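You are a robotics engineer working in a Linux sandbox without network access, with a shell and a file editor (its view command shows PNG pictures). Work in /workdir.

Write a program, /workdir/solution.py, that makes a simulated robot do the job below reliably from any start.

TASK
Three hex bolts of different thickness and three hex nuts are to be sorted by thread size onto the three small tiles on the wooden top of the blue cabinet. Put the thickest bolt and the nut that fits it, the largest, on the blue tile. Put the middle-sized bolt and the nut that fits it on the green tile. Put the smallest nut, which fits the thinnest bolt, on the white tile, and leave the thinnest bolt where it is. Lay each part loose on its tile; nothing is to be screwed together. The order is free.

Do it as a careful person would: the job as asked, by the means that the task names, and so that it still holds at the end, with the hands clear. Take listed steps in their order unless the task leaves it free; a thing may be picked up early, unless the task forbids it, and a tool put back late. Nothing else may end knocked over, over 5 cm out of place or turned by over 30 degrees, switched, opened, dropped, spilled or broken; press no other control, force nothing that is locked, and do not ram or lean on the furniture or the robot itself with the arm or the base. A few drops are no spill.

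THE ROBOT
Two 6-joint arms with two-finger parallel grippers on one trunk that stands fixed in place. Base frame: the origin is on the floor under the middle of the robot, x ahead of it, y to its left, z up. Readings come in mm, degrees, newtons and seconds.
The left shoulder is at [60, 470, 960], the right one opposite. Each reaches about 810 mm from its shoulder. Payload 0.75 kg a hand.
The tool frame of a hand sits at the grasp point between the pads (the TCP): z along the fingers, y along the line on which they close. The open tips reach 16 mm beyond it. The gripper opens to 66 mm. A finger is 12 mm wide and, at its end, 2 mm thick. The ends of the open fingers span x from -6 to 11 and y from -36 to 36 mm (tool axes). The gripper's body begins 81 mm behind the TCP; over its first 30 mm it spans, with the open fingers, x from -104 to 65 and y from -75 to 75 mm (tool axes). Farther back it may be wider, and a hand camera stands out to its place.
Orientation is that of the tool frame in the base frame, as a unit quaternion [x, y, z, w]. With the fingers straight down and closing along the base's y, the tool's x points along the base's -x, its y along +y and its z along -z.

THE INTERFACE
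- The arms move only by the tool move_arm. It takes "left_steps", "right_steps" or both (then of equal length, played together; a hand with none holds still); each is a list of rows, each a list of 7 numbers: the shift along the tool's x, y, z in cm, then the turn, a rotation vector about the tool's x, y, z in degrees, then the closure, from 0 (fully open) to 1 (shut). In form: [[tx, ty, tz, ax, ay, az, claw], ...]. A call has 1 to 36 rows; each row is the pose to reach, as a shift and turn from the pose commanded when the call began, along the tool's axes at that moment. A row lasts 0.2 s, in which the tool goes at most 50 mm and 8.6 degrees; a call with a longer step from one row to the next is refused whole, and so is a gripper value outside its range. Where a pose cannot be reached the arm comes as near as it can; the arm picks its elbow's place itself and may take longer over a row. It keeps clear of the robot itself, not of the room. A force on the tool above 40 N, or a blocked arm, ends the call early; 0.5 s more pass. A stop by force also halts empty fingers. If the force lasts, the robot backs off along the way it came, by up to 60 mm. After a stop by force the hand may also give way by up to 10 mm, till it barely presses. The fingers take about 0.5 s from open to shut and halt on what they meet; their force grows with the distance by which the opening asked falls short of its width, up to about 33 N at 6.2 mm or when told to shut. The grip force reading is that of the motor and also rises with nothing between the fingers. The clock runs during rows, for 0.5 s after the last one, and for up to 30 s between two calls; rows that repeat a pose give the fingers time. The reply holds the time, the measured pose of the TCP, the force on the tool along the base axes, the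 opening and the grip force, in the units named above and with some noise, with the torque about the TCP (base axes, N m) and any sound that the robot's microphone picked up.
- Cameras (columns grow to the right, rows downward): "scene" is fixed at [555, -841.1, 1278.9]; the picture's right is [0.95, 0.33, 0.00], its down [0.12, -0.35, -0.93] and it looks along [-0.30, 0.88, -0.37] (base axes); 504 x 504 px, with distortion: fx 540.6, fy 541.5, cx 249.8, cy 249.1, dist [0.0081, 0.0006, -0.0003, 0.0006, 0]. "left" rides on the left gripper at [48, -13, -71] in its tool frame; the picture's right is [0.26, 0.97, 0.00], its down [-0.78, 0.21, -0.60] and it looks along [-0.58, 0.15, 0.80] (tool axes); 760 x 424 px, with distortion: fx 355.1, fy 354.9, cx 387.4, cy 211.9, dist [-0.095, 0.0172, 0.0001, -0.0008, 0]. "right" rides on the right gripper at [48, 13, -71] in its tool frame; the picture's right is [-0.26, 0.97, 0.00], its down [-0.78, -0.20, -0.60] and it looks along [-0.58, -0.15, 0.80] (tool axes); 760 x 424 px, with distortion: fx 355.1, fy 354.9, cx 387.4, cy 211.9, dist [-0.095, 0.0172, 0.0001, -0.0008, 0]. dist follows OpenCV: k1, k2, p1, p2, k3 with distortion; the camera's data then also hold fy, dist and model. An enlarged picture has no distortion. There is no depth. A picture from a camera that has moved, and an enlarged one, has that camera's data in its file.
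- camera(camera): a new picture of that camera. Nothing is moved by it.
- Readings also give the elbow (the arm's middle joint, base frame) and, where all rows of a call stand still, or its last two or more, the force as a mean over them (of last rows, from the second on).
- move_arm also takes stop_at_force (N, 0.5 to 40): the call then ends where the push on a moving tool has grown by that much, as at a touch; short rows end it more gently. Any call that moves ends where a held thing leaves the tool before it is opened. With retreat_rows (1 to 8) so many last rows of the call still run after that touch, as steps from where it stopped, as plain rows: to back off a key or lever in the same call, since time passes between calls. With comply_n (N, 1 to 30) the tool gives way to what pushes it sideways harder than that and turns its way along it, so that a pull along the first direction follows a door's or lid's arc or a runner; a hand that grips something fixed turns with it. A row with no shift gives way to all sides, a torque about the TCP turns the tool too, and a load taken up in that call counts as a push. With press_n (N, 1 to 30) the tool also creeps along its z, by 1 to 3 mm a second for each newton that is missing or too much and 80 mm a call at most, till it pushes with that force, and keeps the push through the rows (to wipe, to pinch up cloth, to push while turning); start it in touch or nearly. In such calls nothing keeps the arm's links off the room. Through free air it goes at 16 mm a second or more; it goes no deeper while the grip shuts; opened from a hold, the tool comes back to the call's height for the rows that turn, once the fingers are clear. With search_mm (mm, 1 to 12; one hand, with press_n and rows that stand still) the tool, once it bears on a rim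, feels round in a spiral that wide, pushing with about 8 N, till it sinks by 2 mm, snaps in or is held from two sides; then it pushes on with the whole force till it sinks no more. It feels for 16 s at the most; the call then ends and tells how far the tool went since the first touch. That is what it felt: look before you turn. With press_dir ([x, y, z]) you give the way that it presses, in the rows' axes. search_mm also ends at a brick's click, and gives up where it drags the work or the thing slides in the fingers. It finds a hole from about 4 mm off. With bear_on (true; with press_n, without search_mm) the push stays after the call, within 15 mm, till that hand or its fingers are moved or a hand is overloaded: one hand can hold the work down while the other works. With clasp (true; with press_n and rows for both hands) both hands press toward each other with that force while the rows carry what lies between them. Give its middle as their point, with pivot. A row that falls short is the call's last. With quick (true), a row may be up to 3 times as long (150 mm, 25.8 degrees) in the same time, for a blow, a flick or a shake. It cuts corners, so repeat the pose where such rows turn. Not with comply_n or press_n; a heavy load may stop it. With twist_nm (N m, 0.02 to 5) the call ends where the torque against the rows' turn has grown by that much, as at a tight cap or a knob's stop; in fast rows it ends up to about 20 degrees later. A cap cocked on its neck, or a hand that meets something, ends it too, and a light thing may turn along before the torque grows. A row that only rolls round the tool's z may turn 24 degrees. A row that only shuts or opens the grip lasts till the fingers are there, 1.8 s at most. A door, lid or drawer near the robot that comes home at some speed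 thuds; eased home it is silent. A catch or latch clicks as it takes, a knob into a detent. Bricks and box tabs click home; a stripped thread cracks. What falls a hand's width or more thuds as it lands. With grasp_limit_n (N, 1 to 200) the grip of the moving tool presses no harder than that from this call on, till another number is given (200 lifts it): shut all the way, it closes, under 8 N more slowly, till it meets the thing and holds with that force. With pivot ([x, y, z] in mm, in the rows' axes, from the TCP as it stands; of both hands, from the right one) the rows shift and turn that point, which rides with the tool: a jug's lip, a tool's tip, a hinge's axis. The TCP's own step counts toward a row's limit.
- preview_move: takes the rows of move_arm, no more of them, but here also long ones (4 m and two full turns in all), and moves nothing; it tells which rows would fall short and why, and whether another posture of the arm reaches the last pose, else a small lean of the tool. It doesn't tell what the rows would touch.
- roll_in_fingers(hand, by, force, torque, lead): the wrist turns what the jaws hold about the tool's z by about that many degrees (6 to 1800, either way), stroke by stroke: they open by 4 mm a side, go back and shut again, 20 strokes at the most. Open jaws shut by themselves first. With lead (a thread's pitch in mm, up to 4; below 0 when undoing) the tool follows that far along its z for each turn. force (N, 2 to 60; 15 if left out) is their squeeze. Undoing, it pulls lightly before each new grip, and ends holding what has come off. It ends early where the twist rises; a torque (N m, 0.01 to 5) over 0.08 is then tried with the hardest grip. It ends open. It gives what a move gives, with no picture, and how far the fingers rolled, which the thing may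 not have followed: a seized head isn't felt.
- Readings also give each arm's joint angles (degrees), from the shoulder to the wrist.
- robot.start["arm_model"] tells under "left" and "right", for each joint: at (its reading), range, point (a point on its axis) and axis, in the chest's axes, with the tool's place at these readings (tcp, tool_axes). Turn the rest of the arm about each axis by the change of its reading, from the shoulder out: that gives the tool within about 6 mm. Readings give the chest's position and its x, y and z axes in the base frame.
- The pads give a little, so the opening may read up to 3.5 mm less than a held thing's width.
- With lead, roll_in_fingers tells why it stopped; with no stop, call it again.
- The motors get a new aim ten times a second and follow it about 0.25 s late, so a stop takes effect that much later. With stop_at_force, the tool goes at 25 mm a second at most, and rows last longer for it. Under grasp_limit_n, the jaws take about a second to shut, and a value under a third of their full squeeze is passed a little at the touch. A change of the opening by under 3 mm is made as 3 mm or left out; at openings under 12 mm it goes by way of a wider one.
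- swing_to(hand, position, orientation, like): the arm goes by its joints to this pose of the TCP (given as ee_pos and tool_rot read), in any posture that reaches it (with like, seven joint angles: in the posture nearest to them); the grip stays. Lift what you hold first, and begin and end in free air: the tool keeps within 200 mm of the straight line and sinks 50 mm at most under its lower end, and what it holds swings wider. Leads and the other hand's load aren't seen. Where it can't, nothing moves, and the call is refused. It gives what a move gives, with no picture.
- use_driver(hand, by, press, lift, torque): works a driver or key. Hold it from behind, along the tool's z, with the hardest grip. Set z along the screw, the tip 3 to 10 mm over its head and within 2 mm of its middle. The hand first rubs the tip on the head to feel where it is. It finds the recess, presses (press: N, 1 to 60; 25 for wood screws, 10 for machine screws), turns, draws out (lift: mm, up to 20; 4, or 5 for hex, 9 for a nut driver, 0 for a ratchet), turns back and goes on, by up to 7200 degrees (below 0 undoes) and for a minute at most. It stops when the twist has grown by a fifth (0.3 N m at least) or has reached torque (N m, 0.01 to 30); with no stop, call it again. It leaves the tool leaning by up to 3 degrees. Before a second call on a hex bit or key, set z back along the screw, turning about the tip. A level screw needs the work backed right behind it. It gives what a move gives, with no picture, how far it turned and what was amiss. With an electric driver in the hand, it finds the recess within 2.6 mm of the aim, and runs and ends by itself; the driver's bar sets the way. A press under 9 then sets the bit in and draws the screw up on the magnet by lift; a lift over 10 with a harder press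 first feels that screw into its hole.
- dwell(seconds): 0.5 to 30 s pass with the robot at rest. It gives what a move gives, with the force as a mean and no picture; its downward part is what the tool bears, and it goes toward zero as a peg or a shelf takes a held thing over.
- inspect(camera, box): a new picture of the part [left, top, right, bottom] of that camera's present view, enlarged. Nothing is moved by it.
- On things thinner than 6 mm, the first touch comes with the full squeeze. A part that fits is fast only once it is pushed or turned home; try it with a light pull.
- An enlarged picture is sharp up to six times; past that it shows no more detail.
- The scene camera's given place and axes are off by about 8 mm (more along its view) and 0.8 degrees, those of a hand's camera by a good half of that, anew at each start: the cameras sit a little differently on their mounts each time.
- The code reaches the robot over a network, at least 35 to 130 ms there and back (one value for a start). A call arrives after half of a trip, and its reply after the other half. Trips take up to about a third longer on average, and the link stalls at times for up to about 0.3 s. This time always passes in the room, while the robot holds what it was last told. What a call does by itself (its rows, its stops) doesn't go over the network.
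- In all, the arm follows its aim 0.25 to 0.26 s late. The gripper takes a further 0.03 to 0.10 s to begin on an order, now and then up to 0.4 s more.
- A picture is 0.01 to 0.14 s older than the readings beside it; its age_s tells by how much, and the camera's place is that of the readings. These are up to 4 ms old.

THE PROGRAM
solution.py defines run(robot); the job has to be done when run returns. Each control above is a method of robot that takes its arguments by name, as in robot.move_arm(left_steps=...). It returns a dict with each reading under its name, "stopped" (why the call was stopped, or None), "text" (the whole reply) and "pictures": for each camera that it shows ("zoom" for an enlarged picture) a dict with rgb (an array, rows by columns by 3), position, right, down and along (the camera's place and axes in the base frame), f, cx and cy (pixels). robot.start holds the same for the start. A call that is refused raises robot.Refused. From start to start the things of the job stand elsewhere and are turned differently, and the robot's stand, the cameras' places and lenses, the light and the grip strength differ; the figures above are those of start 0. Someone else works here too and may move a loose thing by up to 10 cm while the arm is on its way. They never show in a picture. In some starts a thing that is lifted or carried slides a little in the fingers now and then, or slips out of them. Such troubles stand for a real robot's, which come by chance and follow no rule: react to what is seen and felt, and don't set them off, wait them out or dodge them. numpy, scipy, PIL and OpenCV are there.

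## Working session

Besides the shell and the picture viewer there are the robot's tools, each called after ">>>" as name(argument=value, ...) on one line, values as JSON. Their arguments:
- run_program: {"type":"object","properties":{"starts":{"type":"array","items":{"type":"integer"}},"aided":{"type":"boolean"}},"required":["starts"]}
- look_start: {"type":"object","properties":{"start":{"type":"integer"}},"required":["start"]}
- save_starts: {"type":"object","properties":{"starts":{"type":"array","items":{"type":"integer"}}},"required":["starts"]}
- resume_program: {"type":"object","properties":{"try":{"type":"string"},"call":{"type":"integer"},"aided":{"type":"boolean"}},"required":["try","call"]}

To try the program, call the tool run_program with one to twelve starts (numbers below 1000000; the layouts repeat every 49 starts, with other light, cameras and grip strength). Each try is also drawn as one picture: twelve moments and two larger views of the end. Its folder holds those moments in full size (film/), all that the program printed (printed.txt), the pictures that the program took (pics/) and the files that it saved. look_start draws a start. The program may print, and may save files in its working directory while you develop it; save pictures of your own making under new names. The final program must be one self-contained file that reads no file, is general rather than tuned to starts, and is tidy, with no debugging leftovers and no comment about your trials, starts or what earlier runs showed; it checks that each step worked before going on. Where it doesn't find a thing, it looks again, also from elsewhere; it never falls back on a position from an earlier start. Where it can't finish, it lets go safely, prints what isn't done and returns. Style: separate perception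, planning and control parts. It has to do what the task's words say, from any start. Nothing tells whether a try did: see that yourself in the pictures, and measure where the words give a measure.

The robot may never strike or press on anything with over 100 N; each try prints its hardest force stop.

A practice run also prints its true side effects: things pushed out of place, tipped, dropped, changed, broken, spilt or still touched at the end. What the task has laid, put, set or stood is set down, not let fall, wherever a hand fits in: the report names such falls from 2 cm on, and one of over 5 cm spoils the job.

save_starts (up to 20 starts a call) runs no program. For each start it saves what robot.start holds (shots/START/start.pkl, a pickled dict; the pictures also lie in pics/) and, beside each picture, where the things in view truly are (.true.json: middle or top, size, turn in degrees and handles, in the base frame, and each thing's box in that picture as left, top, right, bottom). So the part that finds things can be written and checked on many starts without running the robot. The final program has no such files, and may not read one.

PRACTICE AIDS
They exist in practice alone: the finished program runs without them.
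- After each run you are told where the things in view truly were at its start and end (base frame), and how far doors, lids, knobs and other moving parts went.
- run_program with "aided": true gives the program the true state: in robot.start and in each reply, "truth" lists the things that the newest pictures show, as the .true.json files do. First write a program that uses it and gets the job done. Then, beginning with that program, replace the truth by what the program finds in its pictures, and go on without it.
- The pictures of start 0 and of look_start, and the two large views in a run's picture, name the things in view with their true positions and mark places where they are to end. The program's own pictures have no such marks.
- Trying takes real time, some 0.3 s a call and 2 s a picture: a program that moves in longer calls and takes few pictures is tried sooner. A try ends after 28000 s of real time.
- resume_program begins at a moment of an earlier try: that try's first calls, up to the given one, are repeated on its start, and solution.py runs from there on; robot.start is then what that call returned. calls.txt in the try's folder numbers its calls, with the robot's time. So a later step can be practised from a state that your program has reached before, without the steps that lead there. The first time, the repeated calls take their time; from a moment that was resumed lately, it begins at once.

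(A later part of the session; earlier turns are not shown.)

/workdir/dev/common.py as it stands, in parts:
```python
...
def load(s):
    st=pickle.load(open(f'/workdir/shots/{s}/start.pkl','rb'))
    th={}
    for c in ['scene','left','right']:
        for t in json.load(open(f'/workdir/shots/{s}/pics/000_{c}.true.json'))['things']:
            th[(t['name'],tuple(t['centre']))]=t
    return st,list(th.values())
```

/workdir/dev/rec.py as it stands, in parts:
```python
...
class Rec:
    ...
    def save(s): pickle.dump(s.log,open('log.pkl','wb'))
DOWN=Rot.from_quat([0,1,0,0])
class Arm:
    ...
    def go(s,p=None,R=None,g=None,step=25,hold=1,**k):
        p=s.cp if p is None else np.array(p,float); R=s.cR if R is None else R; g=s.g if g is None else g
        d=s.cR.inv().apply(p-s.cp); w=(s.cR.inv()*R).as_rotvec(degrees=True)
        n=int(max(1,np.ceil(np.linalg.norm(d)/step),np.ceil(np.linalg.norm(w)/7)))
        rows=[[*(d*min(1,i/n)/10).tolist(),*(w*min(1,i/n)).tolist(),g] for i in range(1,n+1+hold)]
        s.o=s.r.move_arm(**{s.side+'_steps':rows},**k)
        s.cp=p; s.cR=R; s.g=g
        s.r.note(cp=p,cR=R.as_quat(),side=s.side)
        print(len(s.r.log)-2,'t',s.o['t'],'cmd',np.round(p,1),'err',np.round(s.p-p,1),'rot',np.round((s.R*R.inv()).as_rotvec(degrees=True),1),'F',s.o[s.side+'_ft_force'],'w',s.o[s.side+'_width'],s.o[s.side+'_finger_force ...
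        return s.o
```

```bash
cd /workdir/dev; cat > kin.py <<'E'
import numpy as np
from scipy.spatial.transform import Rotation as Rot
J=[0,1,3,4,5,6]
class Kin:
    def __init__(s,start,side):
        m=start['arm_model'][side]
        s.c=np.array(start['chest position']); 
        s.at=np.radians(np.array(m['at'])[J]); s.pt=np.array(m['point'])[J]+s.c; s.ax=np.array(m['axis'])[J]
        s.ax/=np.linalg.norm(s.ax,axis=1)[:,None]
        s.rng=np.radians(np.array(m['range'])[J]); s.tcp=np.array(m['tcp'])+s.c
        s.R0=Rot.from_matrix(np.array(m['tool_axes']).T).as_matrix()
    def fk(s,q):
        R=np.eye(3); t=np.zeros(3); ax=[];pt=[]
        for i in range(6):
            ax.append(R@s.ax[i]); pt.append(R@s.pt[i]+t)
            r=Rot.from_rotvec(s.ax[i]*(q[i]-s.at[i])).as_matrix()
            t=t+R@(s.pt[i]-r@s.pt[i]); R=R@r
        p=R@s.tcp+t; ax=np.array(ax); pt=np.array(pt)
        return p,R@s.R0,np.vstack([np.cross(ax,p-pt).T,ax.T])
    def ik(s,p,R,q):
        q=q.copy()
        for i in range(30):
            pp,RR,Jm=s.fk(q); e=np.r_[p-pp,Rot.from_matrix(R@RR.T).as_rotvec()]
            W=np.array([1,1,1,200,200,200.]); A=Jm*W[:,None]
            q+=np.linalg.solve(A.T@A+4*np.eye(6),A.T@(e*W))
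            if np.abs(e*W).max()<1e-3: break
        return q
E
python3 -c "
import pickle,numpy as np
from kin import *
np.set_printoptions(suppress=True,precision=2,linewidth=200)
L=pickle.load(open('../runs/002_start1/log.pkl','rb'))
k=Kin(L[0][2],'left')
for i,(n,a,o) in enumerate(L):
    if n=='note':
        o=L[i-1][2]; q=np.radians(np.array(o['left_joint angles'])[J])
        qm=k.ik(np.array(o['left_ee_pos']),Rot.from_quat(o['left_tool_rot']).as_matrix(),q)
        qc=k.ik(a['cp'],Rot.from_quat(a['cR']).as_matrix(),q)
        p,R,Jm=k.fk(qm); tau=Jm.T@np.r_[np.array(o['left_ft_force'])/1000,o['left_torque']]
        print(i-1,a['cp'],'q',np.degrees(qm),'e',np.degrees(qm-qc),'tau',tau)
"

```

```text
3 [ 304.9  181.4 1073.2] q [49.71  4.16 82.34  0.   94.1  49.55] e [-0.01  0.01 -0.02 -0.    0.   -0.01] tau [ 0.11  0.54  1.02  0.15  0.37 -0.04]
5 [ 330.  131. 1000.] q [51.28 14.54 81.65 -0.09 84.18 51.13] e [-0.2  -0.51  0.15 -0.13  0.71 -0.3 ] tau [-0.46  1.36  5.65 -0.11  3.92 -0.  ]
8 [ 330.  131. 1000.] q [51.31 14.53 81.71 -0.16 83.47 51.17] e [-0.17 -0.51  0.21 -0.2   0.   -0.27] tau [-0.28 -0.26  0.84 -0.1   1.08 -0.02]
11 [ 330.  131. 1000.] q [51.31 14.56 81.69  0.   83.45 51.15] e [-0.18 -0.48  0.18 -0.04 -0.02 -0.29] tau [ 0.25 -0.29  0.87  0.01  1.08  0.02]
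14 [310. 131. 960.] q [53.2  14.57 90.32  0.11 75.62 53.01] e [-0.41  0.41 -0.26  0.07  0.33 -0.55] tau [-0.58 -1.52 -4.42 -0.39 -2.14 -0.05]
17 [310. 131. 935.] q [53.21 14.79 93.43  0.02 71.07 53.05] e [-0.41 -0.75 -0.11 -0.02  0.13 -0.51] tau [ 0.03 -2.63 -2.49 -0.13 -0.22 -0.06]
21 [311. 131. 935.] q [53.23 14.97 93.54  0.04 70.94 53.06] e [-0.27 -0.68  0.16 -0.   -0.05 -0.39] tau [-0.34 -1.17  0.36 -0.25  1.09 -0.04]
23 [312. 131. 935.] q [53.26 15.07 93.55 -0.03 70.92 53.12] e [-0.13 -0.68  0.32 -0.07 -0.12 -0.22] tau [-0.08  0.69  4.01 -0.11  2.39 -0.01]
25 [313. 131. 935.] q [53.25 15.23 93.42 -0.01 71.06 53.09] e [-0.04 -0.63  0.35 -0.05 -0.04 -0.14] tau [ 0.34  0.44  3.84  0.03  2.52 -0.05]
27 [314. 131. 935.] q [53.25 15.44 93.29 -0.01 70.97 53.1 ] e [ 0.07 -0.53  0.39 -0.05 -0.18 -0.03] tau [ 0.15  1.28  5.44 -0.06  3.01 -0.04]
29 [315. 131. 935.] q [53.22 15.48 93.21 -0.01 71.01 53.07] e [ 0.16 -0.6   0.47 -0.05 -0.19  0.06] tau [0.32 0.99 4.74 0.12 2.65 0.04]
31 [316. 131. 935.] q [53.08 15.47 93.25 -0.01 70.97 52.93] e [ 0.12 -0.71  0.67 -0.05 -0.28  0.02] tau [ 0.11  0.85  4.95 -0.    3.04  0.02]
33 [315. 131. 935.] q [53.08 15.52 93.17 -0.01 71.01 53.04] e [ 0.01 -0.56  0.42 -0.05 -0.19  0.02] tau [-0.01  0.78  4.07 -0.1   2.31 -0.03]
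35 [314. 131. 935.] q [53.08 15.53 93.14 -0.01 71.04 53.05] e [-0.09 -0.44  0.23 -0.05 -0.11 -0.08] tau [-0.27  0.12  3.33 -0.22  2.07 -0.04]
37 [313. 131. 935.] q [53.1  15.55 93.09 -0.01 71.05 52.95] e [-0.18 -0.3   0.03 -0.05 -0.05 -0.28] tau [-0.53  0.97  3.48 -0.35  1.84 -0.06]
39 [312. 131. 935.] q [53.2  15.54 93.09 -0.01 71.07 53.04] e [-0.2  -0.21 -0.13 -0.05  0.02 -0.29] tau [-0.09 -0.15  0.57 -0.16  0.41 -0.06]
41 [311. 131. 935.] q [53.36 15.6  93.06 -0.01 71.04 53.2 ] e [-0.14 -0.04 -0.32 -0.05  0.04 -0.24] tau [-0.43 -0.45  0.46 -0.3   0.51 -0.03]
43 [310. 131. 935.] q [53.46 15.6  93.07 -0.01 71.03 53.3 ] e [-0.16  0.06 -0.47 -0.05  0.09 -0.25] tau [-0.68 -0.75  0.04 -0.42  0.36 -0.04]
45 [310. 131. 936.] q [53.51 15.58 93.14 -0.01 70.98 53.35] e [-0.1   0.1  -0.29 -0.05 -0.13 -0.2 ] tau [-0.22 -1.42 -3.01 -0.13 -1.49  0.03]
47 [310. 131. 937.] q [53.52 15.63 93.13  0.02 71.11 53.36] e [-0.09  0.21 -0.19 -0.03 -0.18 -0.19] tau [-0.51 -1.03 -2.68 -0.3  -1.63 -0.01]
49 [310. 131. 938.] q [53.53 15.58 93.21  0.02 71.07 53.37] e [-0.08  0.23  0.   -0.03 -0.39 -0.19] tau [-0.19 -0.86 -2.28 -0.12 -1.55 -0.01]
51 [310. 131. 939.] q [53.5  15.61 93.11  0.09 71.62 53.32] e [-0.11  0.32  0.02  0.05 -0.01 -0.24] tau [-0.03  0.88  1.33 -0.08  0.21 -0.04]
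53 [310. 131. 940.] q [53.53 15.64 93.03  0.05 71.93 53.36] e [-0.08  0.41  0.04  0.    0.12 -0.2 ] tau [-0.43  1.46  2.63 -0.29  0.86 -0.04]
55 [310. 131. 941.] q [53.48 15.59 93.14  0.14 71.93 53.28] e [-0.13  0.42  0.27  0.1  -0.05 -0.28] tau [ 0.1   1.46  1.79 -0.03  0.28 -0.04]
57 [380. 131. 935.] q [46.64 23.39 81.08  0.12 75.47 46.57] e [-0.03 -0.47  0.42  0.08 -0.03 -0.05] tau [0.49 1.46 5.85 0.09 3.48 0.01]
59 [380.  131.  932.5] q [46.64 23.61 81.05  0.12 75.44 46.57] e [-0.03 -0.38  0.1   0.09  0.36 -0.05] tau [ 0.47  1.94  6.2   0.11  3.82 -0.01]
61 [380. 131. 930.] q [46.62 23.59 81.12  0.11 74.91 46.55] e [-0.05 -0.53 -0.12  0.07  0.24 -0.07] tau [ 0.33 -1.63 -0.21  0.04  0.94  0.  ]
63 [380.  131.  927.5] q [46.66 23.73 81.16  0.02 74.49 46.62] e [-0.   -0.52 -0.36 -0.02  0.24  0.  ] tau [ 0.44 -2.66 -2.56  0.1  -0.39 -0.  ]
65 [380. 131. 925.] q [46.65 23.87 81.18  0.02 74.32 46.6 ] e [-0.02 -0.51 -0.62 -0.02  0.48 -0.02] tau [ 0.53 -2.55 -1.79  0.18  0.14  0.01]
67 [380.  131.  922.5] q [46.59 23.94 81.59  0.11 73.93 46.52] e [-0.08 -0.59 -0.48  0.07  0.5  -0.1 ] tau [ 0.34 -2.69 -2.33  0.02 -0.23 -0.02]
69 [380. 131. 920.] q [46.59 24.13 81.72  0.11 73.61 46.52] e [-0.08 -0.54 -0.61  0.07  0.59 -0.09] tau [-0.21 -2.57 -2.21 -0.2  -0.17 -0.03]
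71 [380.  131.  917.5] q [46.59 24.2  82.17  0.11 73.08 46.52] e [-0.07 -0.61 -0.42  0.07  0.47 -0.09] tau [ 0.29 -2.92 -2.67  0.07 -0.35  0.02]
73 [380. 131. 915.] q [46.59 24.37 82.35  0.19 72.66 46.49] e [-0.08 -0.6  -0.51  0.15  0.45 -0.13] tau [ 0.39 -3.21 -2.78  0.09 -0.31 -0.01]
75 [380.  131.  912.5] q [46.58 24.65 82.5   0.11 72.3  46.51] e [-0.09 -0.46 -0.61  0.07  0.5  -0.11] tau [-0.12 -3.11 -2.71 -0.1  -0.29  0.01]
77 [380. 131. 910.] q [46.57 24.8  82.75  0.11 71.91 46.61] e [-0.1  -0.48 -0.6   0.07  0.51 -0.01] tau [ 0.01 -2.44 -2.   -0.04 -0.09  0.02]
79 [380.  131.  907.5] q [46.6  24.95 83.02  0.11 71.49 46.53] e [-0.07 -0.48 -0.58  0.07  0.49 -0.09] tau [ 0.52 -3.07 -3.03  0.16 -0.57  0.01]
81 [380. 131. 905.] q [46.59 25.19 83.11  0.11 71.16 46.52] e [-0.08 -0.4  -0.73  0.07  0.56 -0.1 ] tau [-0.26 -2.96 -2.71 -0.12 -0.36  0.01]
83 [380.  131.  902.5] q [46.58 25.44 83.37  0.11 70.65 46.51] e [-0.09 -0.32 -0.7   0.07  0.46 -0.11] tau [ 0.03 -2.51 -2.38 -0.08 -0.37 -0.01]
85 [380. 131. 900.] q [46.58 25.53 83.83  0.11 70.1  46.51] e [-0.09 -0.4  -0.47  0.07  0.3  -0.11] tau [ 0.57 -2.18 -1.36  0.17  0.28  0.02]
87 [380.  131.  897.5] q [46.58 25.57 83.97  0.02 69.84 46.54] e [-0.09 -0.53 -0.56 -0.02  0.45 -0.08] tau [-0.01 -3.03 -2.68 -0.1  -0.32 -0.04]
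89 [380. 131. 895.] q [46.57 25.59 84.24  0.1  69.47 46.49] e [-0.1  -0.69 -0.51  0.06  0.47 -0.12] tau [-0.11 -5.06 -4.11 -0.03 -0.53 -0.05]
92 [380. 131. 935.] q [46.55 25.53 81.05  0.18 75.62 46.46] e [-0.12  1.68  0.39  0.14  0.12 -0.16] tau [-0.12  4.21  2.55 -0.08 -0.39 -0.  ]
94 [380. 131. 890.] q [46.54 25.61 80.87  0.19 75.89 46.45] e [-0.13 -1.02 -4.31  0.15  7.67 -0.16] tau [0.12 1.15 1.81 0.16 0.53 0.  ]
96 [380. 131. 890.] q [46.54 25.61 80.86  0.19 75.9  46.45] e [-0.13 -1.02 -4.32  0.15  7.69 -0.16] tau [-0.15  1.13  2.07  0.09  0.76  0.02]
```

```bash
cd /workdir/dev; cat > mont.py <<'E'
import sys,cv2,numpy as np,os
def mont(files,out,cols=2,scale=1):
    ims=[]
    for f in files:
        im=cv2.imread(f) if isinstance(f,str) else f
        if scale!=1: im=cv2.resize(im,None,fx=scale,fy=scale,interpolation=cv2.INTER_AREA)
        if isinstance(f,str): cv2.putText(im,os.path.basename(f)[:-4],(5,18),0,0.55,(0,255,255),1)
        ims.append(im)
    h=max(i.shape[0] for i in ims); w=max(i.shape[1] for i in ims)
    rows=(len(ims)+cols-1)//cols; M=np.zeros((rows*h,cols*w,3),np.uint8)
    for k,i in enumerate(ims): M[k//cols*h:k//cols*h+i.shape[0],k%cols*w:k%cols*w+i.shape[1]]=i
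    cv2.imwrite(out,M)
if __name__=='__main__': mont(sys.argv[4:],sys.argv[1],int(sys.argv[2]),float(sys.argv[3]))
E
P=../runs/002_start1/pics; python3 mont.py v/m.png 2 1 $P/001_zoom.png $P/005_left.png $P/007_left.png $P/010_left.png $P/014_left.png $P/015_zoom.png
```

```text
(no output)
```

View /workdir/dev/v/m.png

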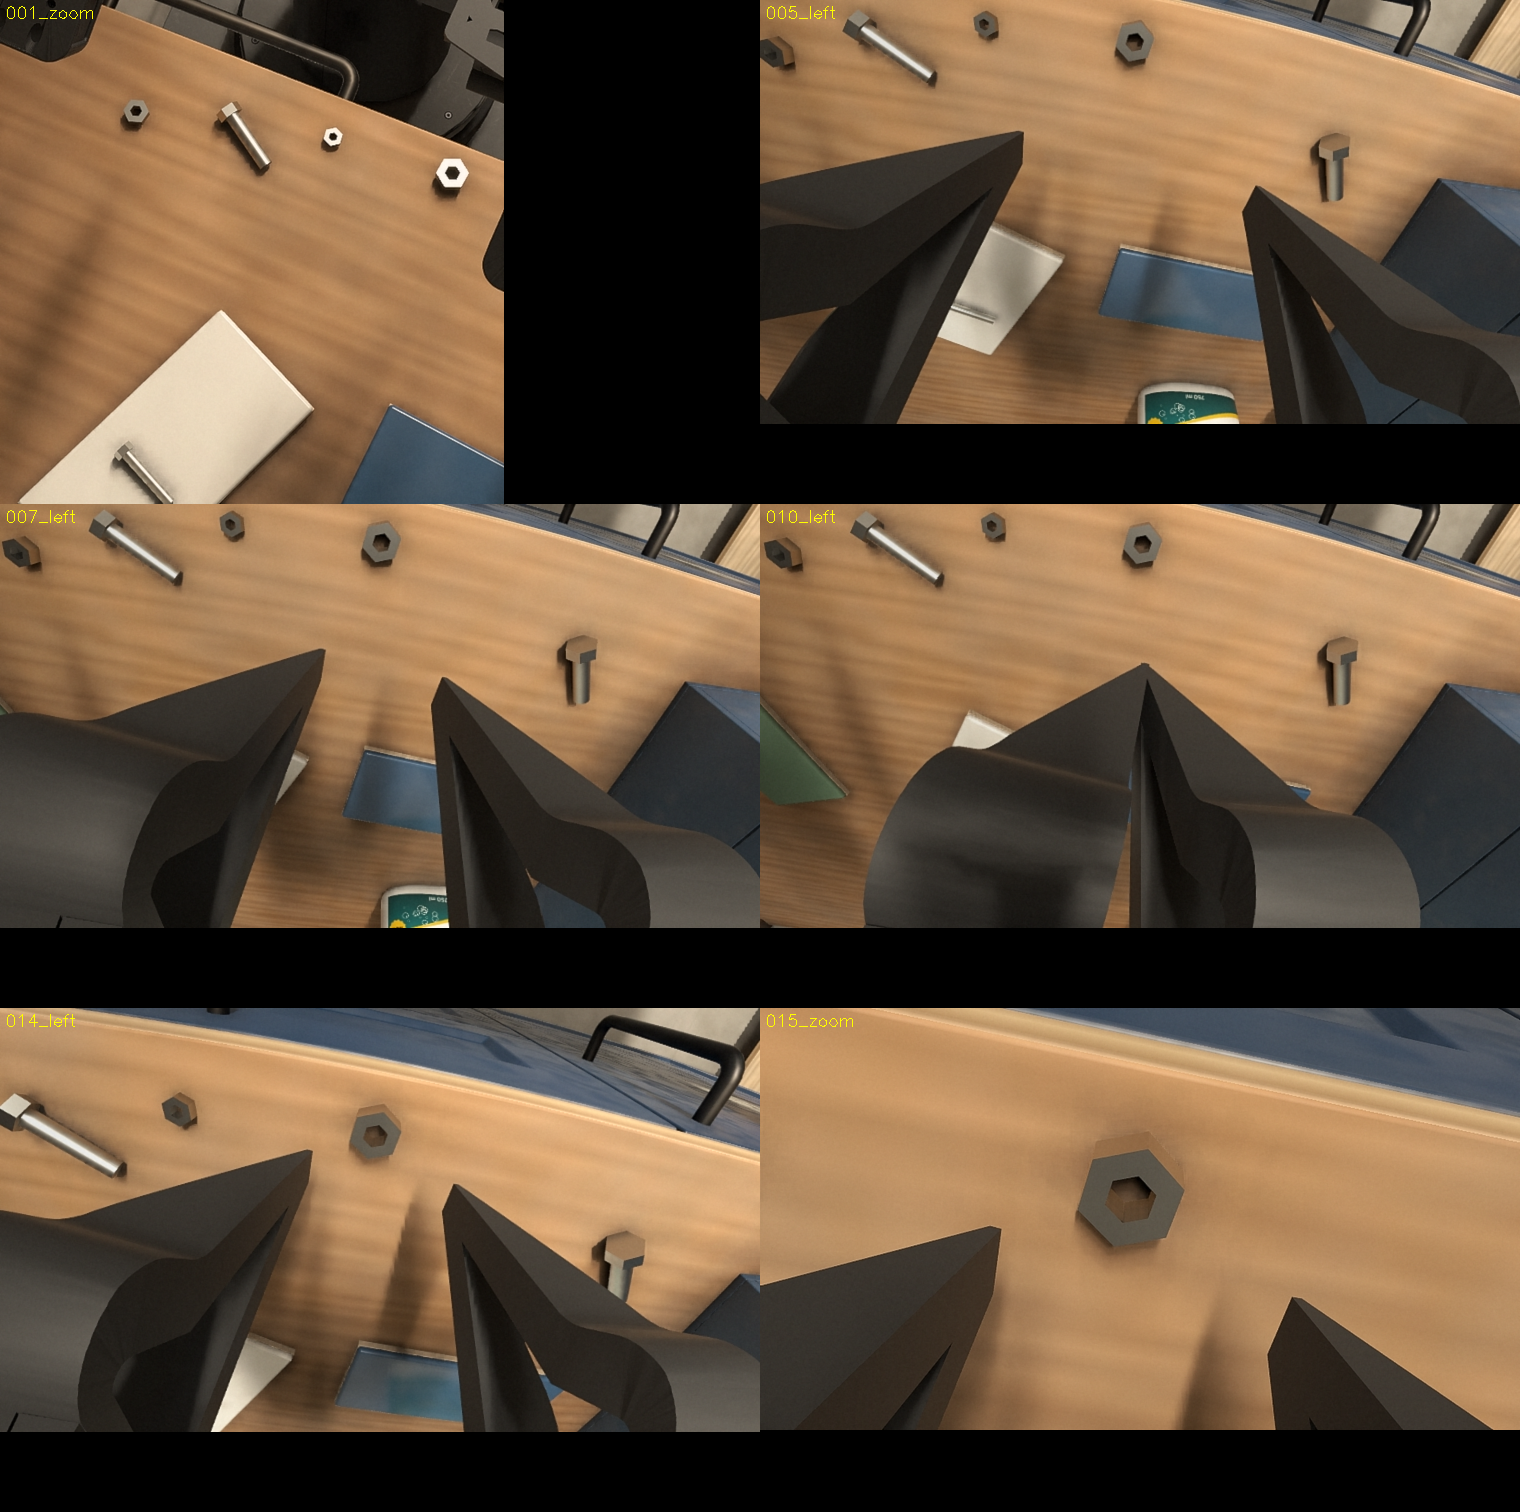

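```bash
cd /workdir; cat dev/rec.py > solution.py; cat >> solution.py <<'E'
def box_at(pic,P,half):
    d=np.array(P)-pic['position']; z=d@pic['along']
    u=pic['cx']+pic['f']*(d@pic['right'])/z; v=pic['cy']+pic['f']*(d@pic['down'])/z; h=half*pic['f']/z
    H,W=pic['rgb'].shape[:2]
    u=np.clip(u,h,W-h); v=np.clip(v,h,H-h)
    return [int(u-h),int(v-h),int(u+h),int(v+h)]
def run(robot):
    r=Rec(robot); rng=np.random.default_rng(int(robot.start['left_ee_pos'][0]*10))
    try:
        T=robot.start['truth']
        arms={s:Arm(r,s) for s in ['left','right']}
        sg={'left':1,'right':-1}
        for s,a in arms.items():
            p=a.cp+[0,0,20]; p[2]=max(p[2],1110)
            a.o=r.swing_to(hand=s,position=p.tolist(),orientation=[0,1,0,0]); a.cp=p; a.cR=DOWN
            a.go([150,sg[s]*230,1110],Rot.from_euler('z',-sg[s]*45,degrees=True)*DOWN)
        sc=r.camera(camera='scene')['pictures']['scene']
        for t in T:
            if 'hex' in t['name']: r.inspect(camera='scene',box=box_at(sc,t['centre'],60))
        for s,a in arms.items():
            sh=np.array([60,sg[s]*470,960.])
            for t in T:
                if 'hex' not in t['name'] or 'six hex bolt' in t['name']: continue
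                c=np.array(t['centre'])
                if (c[1]>0)!=(s=='left'): continue
                az=np.degrees(np.arctan2(c[1]-sh[1],c[0]-sh[0]))
                tilt=max(0,(np.hypot(*(c-sh)[:2])-520)/3)
                R=Rot.from_euler('z',az+rng.uniform(-40,40),degrees=True)*Rot.from_euler('y',-tilt,degrees=True)*DOWN
                for h,g in [(130,0),(60,0.3),(25,0.5)]:
                    a.go([c[0],c[1],904+h],R,g=g,hold=2,step=25 if h>100 else 12)
                    pic=r.camera(camera=s)['pictures'][s]
                    if h<100: r.inspect(camera=s,box=box_at(pic,c,30 if 'bolt' in t['name'] else 20))
                a.go(a.cp+[0,0,100],hold=2)
            for i in range(24):
                if i%3==0:
                    az=np.radians(-sg[s]*rng.uniform(45,65)); rad=rng.uniform(400,560)
                    p=sh+[rad*np.cos(az),rad*np.sin(az),rng.uniform(20,50)]
                    R=Rot.from_euler('z',np.degrees(az)+rng.uniform(-40,40),degrees=True)*Rot.from_euler('y',-rng.uniform(5,20),degrees=True)*DOWN
                    a.go(p,R,hold=2)
                else: a.go(p+rng.uniform(-12,12,3),hold=2,step=5)
            a.go([150,sg[s]*230,1110],Rot.from_euler('z',-sg[s]*45,degrees=True)*DOWN,g=0)
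    finally:
        r.save()
E
sed -i 's/^        print(len(s.r.log)-2/        if s.o["stopped"] or "short" in s.o["text"]: print(s.o["text"][-200:],len(s.r.log)-2/' solution.py
```

```text
(no output)
```

>>> run_program(starts=[0,2,6], aided=true)

```text
start 0: the program crashed; ended at 0 s after 1 calls; force stops 0; side effects: none; picture: runs/003_start0/film.png
truly, at the start (base frame, mm): size ten hex bolt middle [321.0, 62.0, 896.0], turned -56.0 degrees; wall tile middle [455.0, 53.0, 892.0], turned 56.0 degrees; size ten hex nut middle [398.0, -94.0, 892.0], turned -95.0 degrees; size eight hex bolt middle [317.0, -184.0, 894.0], turned -118.0 degrees; wall tile middle [489.0, -270.0, 892.0], turned -157.0 degrees; size eight hex nut middle [290.0, -300.0, 891.0], turned -10.0 degrees; size six hex nut middle [352.0, -148.0, 891.0], turned 152.0 degrees; wall tile middle [524.0, -126.0, 892.0], turned -174.0 degrees; tiling case right catch middle [389.0, 236.0, 986.0], turned to 0.0 degrees (shut 0.0, open 100.0); size six hex bolt middle [509.0, -128.0, 901.0], turned 96.0 degrees; top blue drawer middle [448.0, -27.0, 741.0], slid to 0.0 (shut 0.0, open 425.0); spray bottle middle [700.0, 74.0, 1023.0], turned -90.0 degrees; tiling case lid middle [528.0, 379.0, 1007.0], turned to -0.0 degrees (shut 0.0, open 100.0)
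truly, at the end (base frame, mm): size ten hex bolt middle [321.0, 62.0, 896.0], turned -56.0 degrees; wall tile middle [455.0, 53.0, 892.0], turned 56.0 degrees; size ten hex nut middle [398.0, -94.0, 892.0], turned -95.0 degrees; size eight hex bolt middle [317.0, -184.0, 894.0], turned -118.0 degrees; wall tile middle [489.0, -270.0, 892.0], turned -157.0 degrees; size eight hex nut middle [290.0, -300.0, 891.0], turned -10.0 degrees; size six hex nut middle [352.0, -148.0, 891.0], turned 152.0 degrees; wall tile middle [524.0, -126.0, 892.0], turned -174.0 degrees; tiling case right catch middle [389.0, 236.0, 986.0], turned to 0.0 degrees (shut 0.0, open 100.0); size six hex bolt middle [509.0, -128.0, 901.0], turned 96.0 degrees; top blue drawer middle [448.0, -27.0, 741.0], slid to 0.0 (shut 0.0, open 425.0); spray bottle middle [700.0, 74.0, 1023.0], turned -90.0 degrees; tiling case lid middle [528.0, 379.0, 1007.0], turned to -0.0 degrees (shut 0.0, open 100.0)
truly, parts that move: tiling case right catch turns from 0 (shut) to 100 (open) degrees: 0 at the start, 0 to 0 on the way, 0 at the end; top blue drawer slides from 0 (shut) to 425 (open) mm: 0 at the start, 0 to 0 on the way, 0 at the end; tiling case lid turns from 0 (shut) to 100 (open) degrees: -0 at the start, -0 to -0 on the way, -0 at the end
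Traceback (most recent call last):
  File "solution.py", line 46, in run
    a.o=r.swing_to(hand=s,position=p.tolist(),orientation=[0,1,0,0]); a.cp=p; a.cR=DOWN
        ~~~~~~~~~~^^^^^^^^^^^^^^^^^^^^^^^^^^^^^^^^^^^^^^^^^^^^^^^^^^
  File "solution.py", line 9, in g
    o=f(**k); s.log.append((n,k,o)); return o
Refused: it found no way there; nothing moved

start 2: the program ran to its end; ended at 144 s after 106 calls; force stops 0; side effects: none; picture: runs/003_start2/film.png
truly, at the start (base frame, mm): size ten hex bolt middle [350.0, 106.0, 896.0], turned 179.0 degrees; wall tile middle [488.0, 132.0, 892.0], turned -68.0 degrees; size ten hex nut middle [345.0, 6.0, 892.0], turned 54.0 degrees; size eight hex bolt middle [372.0, -103.0, 894.0], turned -16.0 degrees; wall tile middle [417.0, -274.0, 892.0], turned 178.0 degrees; size eight hex nut middle [310.0, -150.0, 891.0], turned -54.0 degrees; size six hex nut middle [324.0, -78.0, 891.0], turned -134.0 degrees; wall tile middle [497.0, -58.0, 892.0], turned 94.0 degrees; tiling case right catch middle [439.0, 331.0, 986.0], turned to 0.0 degrees (shut 0.0, open 100.0); size six hex bolt middle [495.0, -43.0, 901.0], turned 4.0 degrees; top blue drawer middle [498.0, -77.0, 741.0], slid to 0.0 (shut 0.0, open 425.0)
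truly, at the end (base frame, mm): size ten hex bolt middle [350.0, 106.0, 896.0], turned 179.0 degrees; wall tile middle [488.0, 132.0, 892.0], turned -68.0 degrees; size ten hex nut middle [345.0, 6.0, 892.0], turned 54.0 degrees; size eight hex bolt middle [372.0, -103.0, 894.0], turned -16.0 degrees; wall tile middle [417.0, -274.0, 892.0], turned 178.0 degrees; size eight hex nut middle [310.0, -150.0, 891.0], turned -54.0 degrees; size six hex nut middle [324.0, -78.0, 891.0], turned -134.0 degrees; wall tile middle [497.0, -58.0, 892.0], turned 94.0 degrees; tiling case right catch middle [439.0, 331.0, 986.0], turned to 0.0 degrees (shut 0.0, open 100.0); size six hex bolt middle [495.0, -43.0, 901.0], turned 4.0 degrees
truly, parts that move: tiling case right catch turns from 0 (shut) to 100 (open) degrees: 0 at the start, 0 to 0 on the way, 0 at the end; top blue drawer slides from 0 (shut) to 425 (open) mm: 0 at the start, 0 to 0 on the way, 0 at the end; tiling case lid turns from 0 (shut) to 100 (open) degrees: -0 at the start, -0 to -0 on the way, -0 at the end; middle blue drawer slides from 0 (shut) to 425 (open) mm: 0 at the start, 0 to 0 on the way, 0 at the end

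start 6: the program ran to its end; ended at 138 s after 106 calls; force stops 0; side effects: none; picture: runs/003_start6/film.png
truly, at the start (base frame, mm): size ten hex bolt middle [315.0, 211.0, 896.0], turned -127.0 degrees; wall tile middle [502.0, 185.0, 892.0], turned -134.0 degrees; size ten hex nut middle [281.0, 89.0, 892.0], turned 95.0 degrees; size eight hex bolt middle [352.0, -78.0, 894.0], turned -58.0 degrees; wall tile middle [537.0, -151.0, 892.0], turned 165.0 degrees; size eight hex nut middle [374.0, -166.0, 891.0], turned 157.0 degrees; size six hex nut middle [371.0, -20.0, 891.0], turned -73.0 degrees; wall tile middle [474.0, 1.0, 892.0], turned 29.0 degrees; size six hex bolt middle [487.0, 9.0, 901.0], turned -61.0 degrees; tiling case right catch middle [389.0, 415.0, 986.0], turned to 0.0 degrees (shut 0.0, open 100.0); top blue drawer middle [448.0, -77.0, 741.0], slid to 0.0 (shut 0.0, open 425.0); spray bottle middle [700.0, 252.0, 1023.0], turned -90.0 degrees
truly, at the end (base frame, mm): size ten hex bolt middle [315.0, 211.0, 896.0], turned -127.0 degrees; wall tile middle [502.0, 185.0, 892.0], turned -134.0 degrees; size ten hex nut middle [281.0, 89.0, 892.0], turned 95.0 degrees; size eight hex bolt middle [352.0, -78.0, 894.0], turned -58.0 degrees; wall tile middle [537.0, -151.0, 892.0], turned 165.0 degrees; size eight hex nut middle [374.0, -166.0, 891.0], turned 157.0 degrees; size six hex nut middle [371.0, -20.0, 891.0], turned -73.0 degrees; wall tile middle [474.0, 1.0, 892.0], turned 29.0 degrees; tiling case right catch middle [389.0, 415.0, 986.0], turned to 0.0 degrees (shut 0.0, open 100.0)
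truly, parts that move: tiling case right catch turns from 0 (shut) to 100 (open) degrees: 0 at the start, 0 to 0 on the way, 0 at the end; top blue drawer slides from 0 (shut) to 425 (open) mm: 0 at the start, 0 to 0 on the way, 0 at the end; tiling case lid turns from 0 (shut) to 100 (open) degrees: -0 at the start, -0 to -0 on the way, -0 at the end
```

```bash
cd /workdir/dev; ls ../runs/003_start2/pics/*.png | xargs -n1 basename | tr '\n' ' '; P=../runs/003_start2/pics; python3 mont.py v/m.png 4 0.66 $(ls $P/*zoom.png | head -16)
```

```text
000_left.png 000_right.png 000_scene.png 006_scene.png 007_zoom.png 008_zoom.png 009_zoom.png 010_zoom.png 011_zoom.png 012_zoom.png 014_left.png 017_left.png 018_zoom.png 020_left.png 021_zoom.png 025_left.png 027_left.png 028_zoom.png 030_left.png 031_zoom.png 068_right.png 070_right.png 071_zoom.png 073_right.png 074_zoom.png 078_right.png 080_right.png 081_zoom.png 084_right.png 085_zoom.png 088_right.png 091_right.png 092_zoom.png 094_right.png 095_zoom.png 
```

View /workdir/dev/v/m.png

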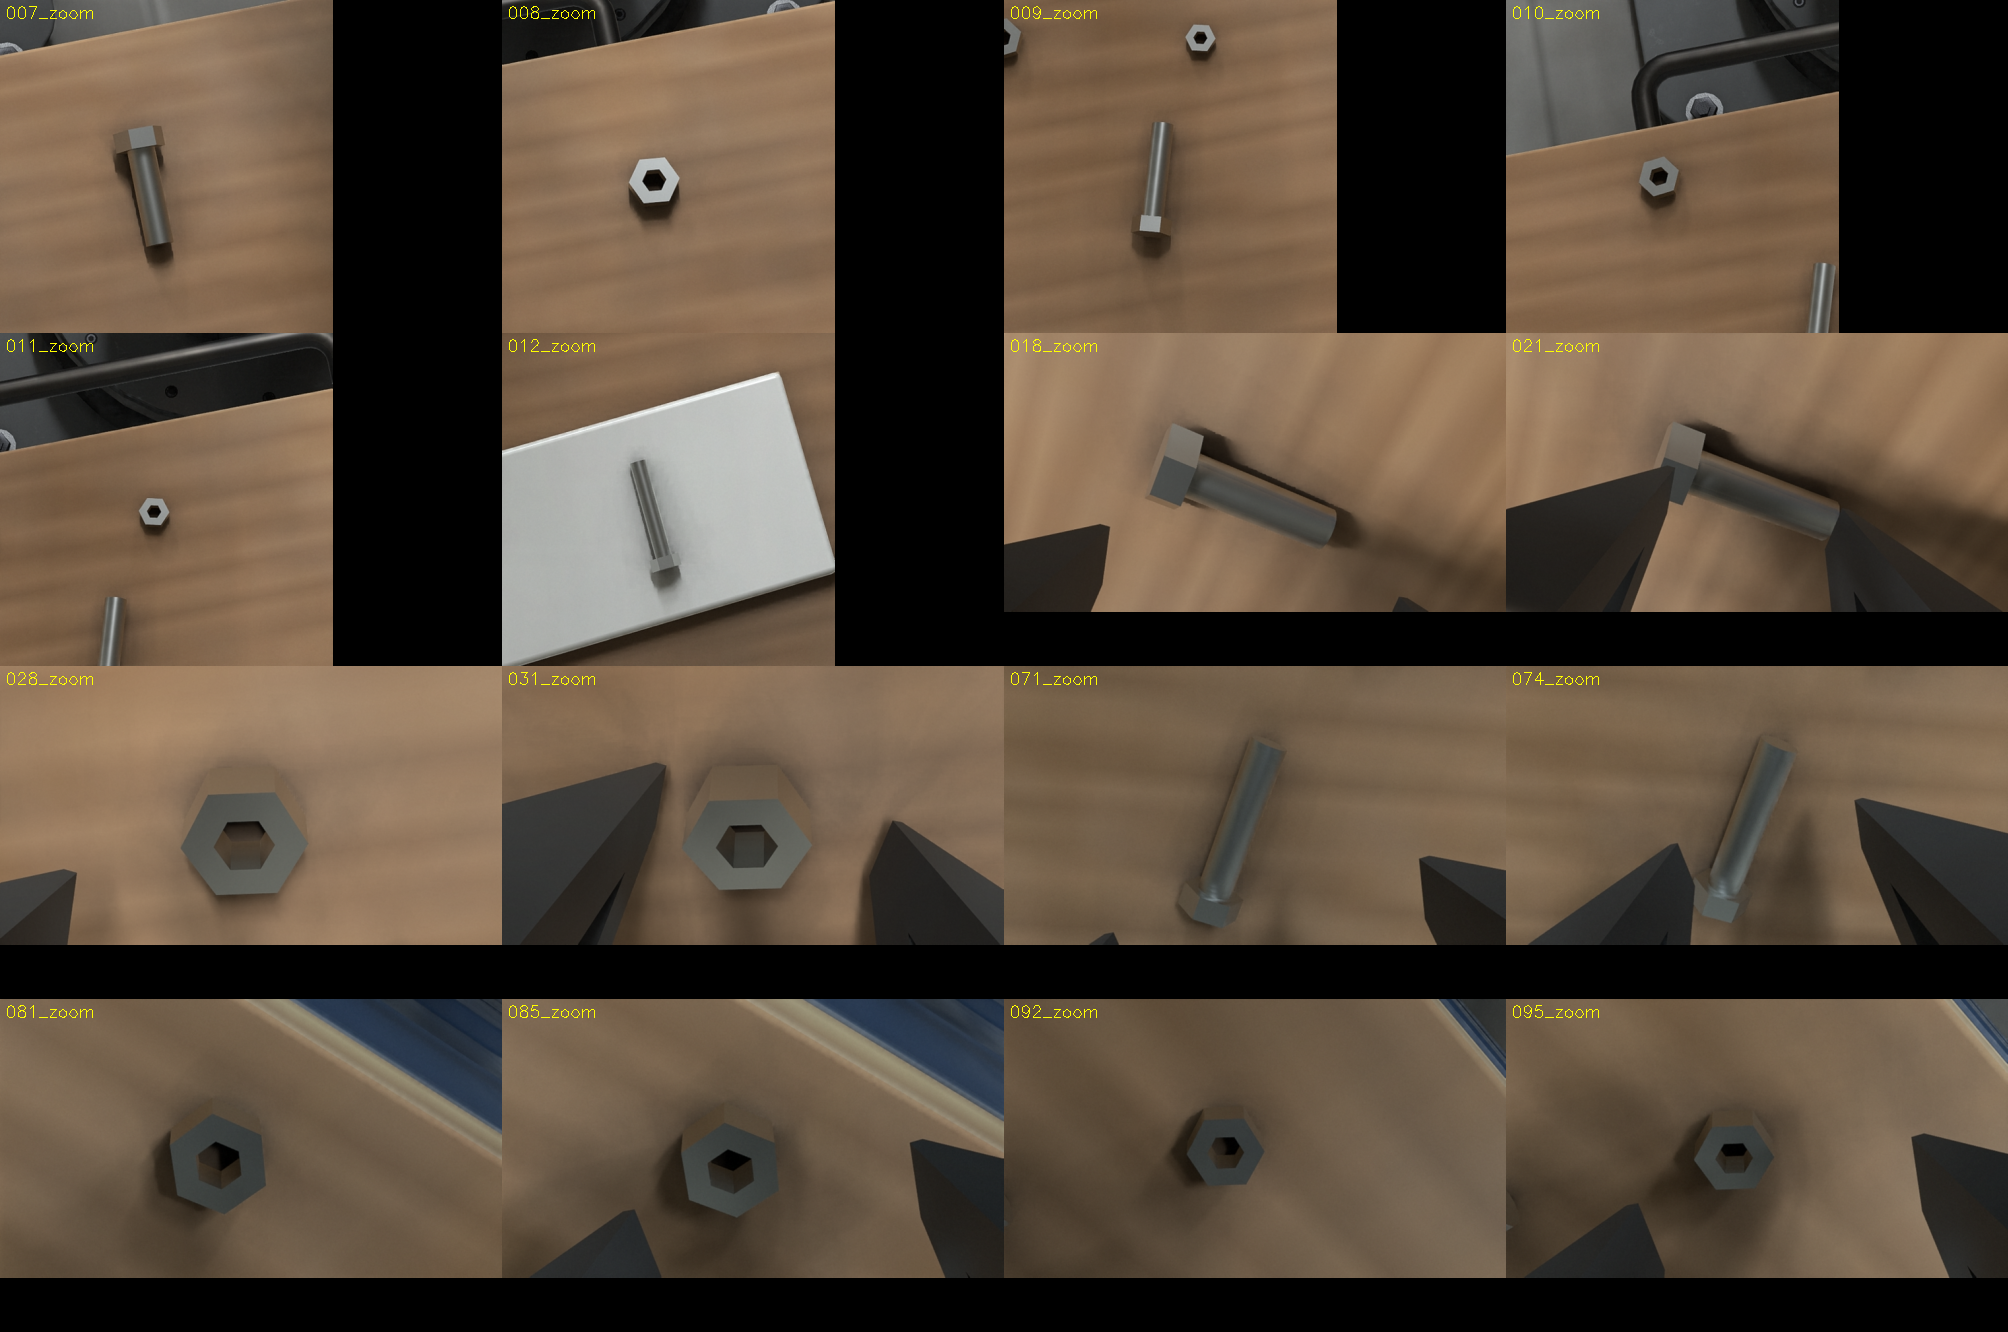

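```bash
cd /workdir/dev; cat > k2.py <<'E'
import numpy as np
from scipy.spatial.transform import Rotation as Rot
def Rz(a): c,s=np.cos(a),np.sin(a); return np.array([[c,-s,0],[s,c,0],[0,0,1.]])
def Ry(a): c,s=np.cos(a),np.sin(a); return np.array([[c,0,s],[0,1,0],[-s,0,c]])
class K:
    def __init__(s,start,side):
        m=start['arm_model'][side]; P=np.array(m['point'])
        s.sh=P[1]+start['chest position']
        s.L1=np.linalg.norm(P[3]-P[1]); s.L2=np.linalg.norm(P[5]-P[3]); s.L3=np.linalg.norm(m['tcp']-P[5])
    def ik(s,p,R):
        w=p-s.L3*R[:,2]-s.sh; az=np.arctan2(w[1],w[0]); r=np.hypot(w[0],w[1])
        b=np.arccos(np.clip((w@w-s.L1**2-s.L2**2)/(2*s.L1*s.L2),-1,1))
        e=np.arctan2(w[2],r)+np.arctan2(s.L2*np.sin(b),s.L1+s.L2*np.cos(b))
        F=Rz(az)@Ry(np.pi/2-e+b)
        return np.r_[az,e,b,Rot.from_matrix(F.T@R).as_euler('ZYZ')]
E
cat > lag.py <<'E'
import pickle,numpy as np,sys
from k2 import *
np.set_printoptions(suppress=True,precision=2,linewidth=220,floatmode='fixed',sign=' ')
for f in sys.argv[1:]:
  L=pickle.load(open(f+'/log.pkl','rb'))
  for side in ['left','right']:
    k=K(L[0][2],side); prev=None; D=[]
    print(f,side,k.L1,k.L2,k.L3)
    for i,(n,a,o) in enumerate(L):
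        if n=='note' and a['side']==side:
            o=L[i-1][2]; p=np.array(o[side+'_ee_pos'])
            qm=np.degrees(k.ik(p,Rot.from_quat(o[side+'_tool_rot']).as_matrix()))
            qc=np.degrees(k.ik(a['cp'],Rot.from_quat(a['cR']).as_matrix()))
            if prev is not None: D.append((qm,qm-prev,qc-qm,np.hypot(*(p-k.sh)[:2]),p-a['cp']))
            else: print(qm,o[side+'_joint angles'])
            prev=qm
    dq=np.array([d[1] for d in D]); e=np.array([d[2] for d in D]); r=np.array([d[3] for d in D])
    for j in range(6):
        t=''
        for sg in (1,-1):
            for lo,hi in((0.15,3),(3,999)):
                m=(dq[:,j]*sg>lo)&(dq[:,j]*sg<hi)&(r>350)
                t+=f' | {sg:+d} {lo}: n{m.sum():2d} {e[m,j].mean():5.2f}±{e[m,j].std():.2f}' if m.any() else ' |'
        print(j,t)
    m=dq[:,1]>0.15; print('up  ',sorted((int(a),round(float(b),2)) for a,b in zip(r[m],e[m,1])))
    m=dq[:,1]<-0.15; print('down',sorted((int(a),round(float(b),2)) for a,b in zip(r[m],e[m,1])))
E
python3 lag.py ../runs/003_start2 ../runs/003_start6; cat ../runs/003_start*/printed.txt | tail -5
```

```text
../runs/003_start2 left 305.8523499991458 300.00608327165634 199.7140706109612
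[-69.21  95.84  88.22  -0.12  98.84 -24.71] [69.2, -17.0, 0.0, 99.4, 0.1, 98.9, 24.7]
0  | +1 0.15: n11  0.17±0.09 | +1 3: n 2  0.17±0.00 | -1 0.15: n 8 -0.07±0.10 | -1 3: n 3 -0.10±0.04
1  | +1 0.15: n 5  1.96±0.78 | +1 3: n 4  2.31±0.17 | -1 0.15: n 8  0.44±0.78 | -1 3: n 6  0.10±0.20
2  | +1 0.15: n 5 -0.09±0.08 | +1 3: n10 -0.07±0.20 | -1 0.15: n 6 -0.75±0.25 | -1 3: n 9 -1.19±0.35
3  | +1 0.15: n11  0.01±0.16 | +1 3: n 2 -0.03±0.01 | -1 0.15: n 1 -0.28±0.00 | -1 3: n 3 -0.12±0.06
4  | +1 0.15: n 7  0.34±0.21 | +1 3: n 7  0.47±0.29 | -1 0.15: n 9 -0.03±0.30 | -1 3: n 9 -0.09±0.20
5  | +1 0.15: n 9  0.29±0.16 | +1 3: n 4  0.22±0.10 | -1 0.15: n 8 -0.06±0.16 | -1 3: n 6 -0.19±0.22
up   [(259, 1.41), (416, 2.09), (421, 2.03), (422, 2.41), (439, 2.4), (466, 2.39), (476, 2.5), (481, 2.48), (493, 2.32), (543, 0.43)]
down [(449, 0.43), (452, 0.34), (459, 0.01), (463, 0.17), (464, 0.12), (464, 0.25), (504, 0.03), (506, 0.22), (525, -0.24), (532, 0.09), (541, 2.5), (543, 0.05), (548, 0.02), (563, 0.17)]
../runs/003_start2 right 305.84069382605054 300.04761288835476 199.814664126535
[68.98 96.28 88.48 -0.03 99.34 24.57] [68.9, -17.5, 0.0, 99.7, 0.1, 99.4, 24.4]
0  | +1 0.15: n 6  0.09±0.08 | +1 3: n 4  0.08±0.06 | -1 0.15: n 9 -0.12±0.08 | -1 3: n 3 -0.17±0.01
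1  | +1 0.15: n 4  2.09±0.23 | +1 3: n 4  2.04±0.15 | -1 0.15: n13  0.41±0.53 | -1 3: n 6  0.28±0.14
2  | +1 0.15: n 7  0.14±0.16 | +1 3: n11  0.08±0.16 | -1 0.15: n 5 -0.69±0.13 | -1 3: n12 -0.95±0.20
3  | +1 0.15: n 4  0.18±0.18 | +1 3: n 3  0.25±0.12 | -1 0.15: n 4  0.00±0.18 | -1 3: n 3 -0.11±0.26
4  | +1 0.15: n11  0.02±0.08 | +1 3: n 6  0.21±0.26 | -1 0.15: n 6 -0.33±0.19 | -1 3: n13 -0.18±0.22
5  | +1 0.15: n 4  0.15±0.20 | +1 3: n 6  0.20±0.24 | -1 0.15: n 9 -0.10±0.17 | -1 3: n 6 -0.25±0.12
up   [(261, 1.3), (405, 1.99), (408, 1.83), (408, 2.11), (418, 1.9), (423, 2.11), (424, 2.25), (425, 1.89), (472, 2.45)]
down [(405, 0.03), (406, 0.21), (470, 0.05), (472, 0.16), (472, 0.56), (479, 0.29), (480, 0.19), (481, 0.19), (481, 2.19), (490, 0.16), (497, 0.36), (501, 0.25), (502, 0.18), (512, 0.31), (516, 0.27), (523, 0.31), (528, 0.41), (547, 0.49), (548, 0.43)]
../runs/003_start6 left 305.89542330672424 299.9396272585535 199.71394543196024
[-69.33  96.34  88.65  -0.12  98.90 -24.53] [69.3, -17.6, 0.0, 99.8, 0.1, 98.9, 24.5]
0  | +1 0.15: n 7  0.11±0.12 | +1 3: n 4  0.20±0.07 | -1 0.15: n 5 -0.13±0.11 | -1 3: n 4 -0.11±0.07
1  | +1 0.15: n 6  2.07±0.23 | +1 3: n 4  1.97±0.15 | -1 0.15: n 9  0.24±0.10 | -1 3: n 6  0.20±0.15
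2  | +1 0.15: n 7 -0.05±0.15 | +1 3: n10  0.08±0.27 | -1 0.15: n 4 -0.86±0.21 | -1 3: n 9 -0.77±0.16
3  | +1 0.15: n 5  0.05±0.21 | +1 3: n 2  0.26±0.17 | -1 0.15: n 4 -0.03±0.13 | -1 3: n 4 -0.23±0.10
4  | +1 0.15: n 4  0.22±0.16 | +1 3: n 6  0.01±0.20 | -1 0.15: n10 -0.23±0.23 | -1 3: n 9 -0.14±0.22
5  | +1 0.15: n 7  0.11±0.13 | +1 3: n 5  0.27±0.15 | -1 0.15: n 6 -0.09±0.12 | -1 3: n 4 -0.16±0.09
up   [(258, 1.44), (362, 1.8), (396, 1.65), (407, 1.97), (418, 2.16), (421, 2.12), (425, 2.03), (431, 1.9), (431, 2.04), (431, 2.2), (439, 2.41)]
down [(359, -0.09), (363, 0.13), (363, 0.2), (435, 0.19), (438, 0.39), (439, 0.19), (440, 0.21), (440, 0.44), (504, 0.26), (504, 0.4), (516, 0.22), (522, 0.24), (524, 0.12), (529, 0.23), (532, 0.27)]
../runs/003_start6 right 305.8531837336339 300.0368810663116 199.71865210840974
[ 69.62  96.02  88.12   0.05  99.03  24.96] [69.6, -17.2, 0.0, 99.3, 0.1, 99.0, 24.8]
0  | +1 0.15: n 6  0.18±0.14 | +1 3: n 4  0.08±0.11 | -1 0.15: n 9 -0.06±0.13 | -1 3: n 5 -0.10±0.07
1  | +1 0.15: n 8  1.87±0.62 | +1 3: n 6  2.16±0.29 | -1 0.15: n 8  0.18±0.20 | -1 3: n 5  0.41±0.21
2  | +1 0.15: n 6 -0.10±0.28 | +1 3: n12 -0.01±0.23 | -1 0.15: n 6 -0.92±0.18 | -1 3: n 9 -0.92±0.50
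3  | +1 0.15: n 5 -0.04±0.07 | +1 3: n 4  0.07±0.07 | -1 0.15: n 5 -0.12±0.14 | -1 3: n 3 -0.12±0.16
4  | +1 0.15: n10  0.26±0.29 | +1 3: n 6  0.15±0.37 | -1 0.15: n 6 -0.07±0.23 | -1 3: n12 -0.12±0.20
5  | +1 0.15: n 6  0.14±0.18 | +1 3: n 5  0.35±0.29 | -1 0.15: n 7 -0.10±0.15 | -1 3: n 6 -0.18±0.18
up   [(260, 1.16), (398, 1.75), (404, 1.89), (407, 1.76), (408, 1.85), (410, 1.87), (413, 1.99), (436, 0.53), (436, 2.27), (439, 2.43), (488, 1.62), (491, 2.49), (499, 2.22), (521, 2.63), (546, 2.65)]
down [(412, 0.34), (414, -0.01), (435, -0.07), (450, 0.15), (453, 0.18), (487, 0.53), (488, 0.33), (520, 0.37), (524, 0.37), (528, -0.13), (535, 0.26), (537, 0.42), (546, 0.73)]
           ~~~~~~~~~~~~^^
Refused: it found no way there; nothing moved
```

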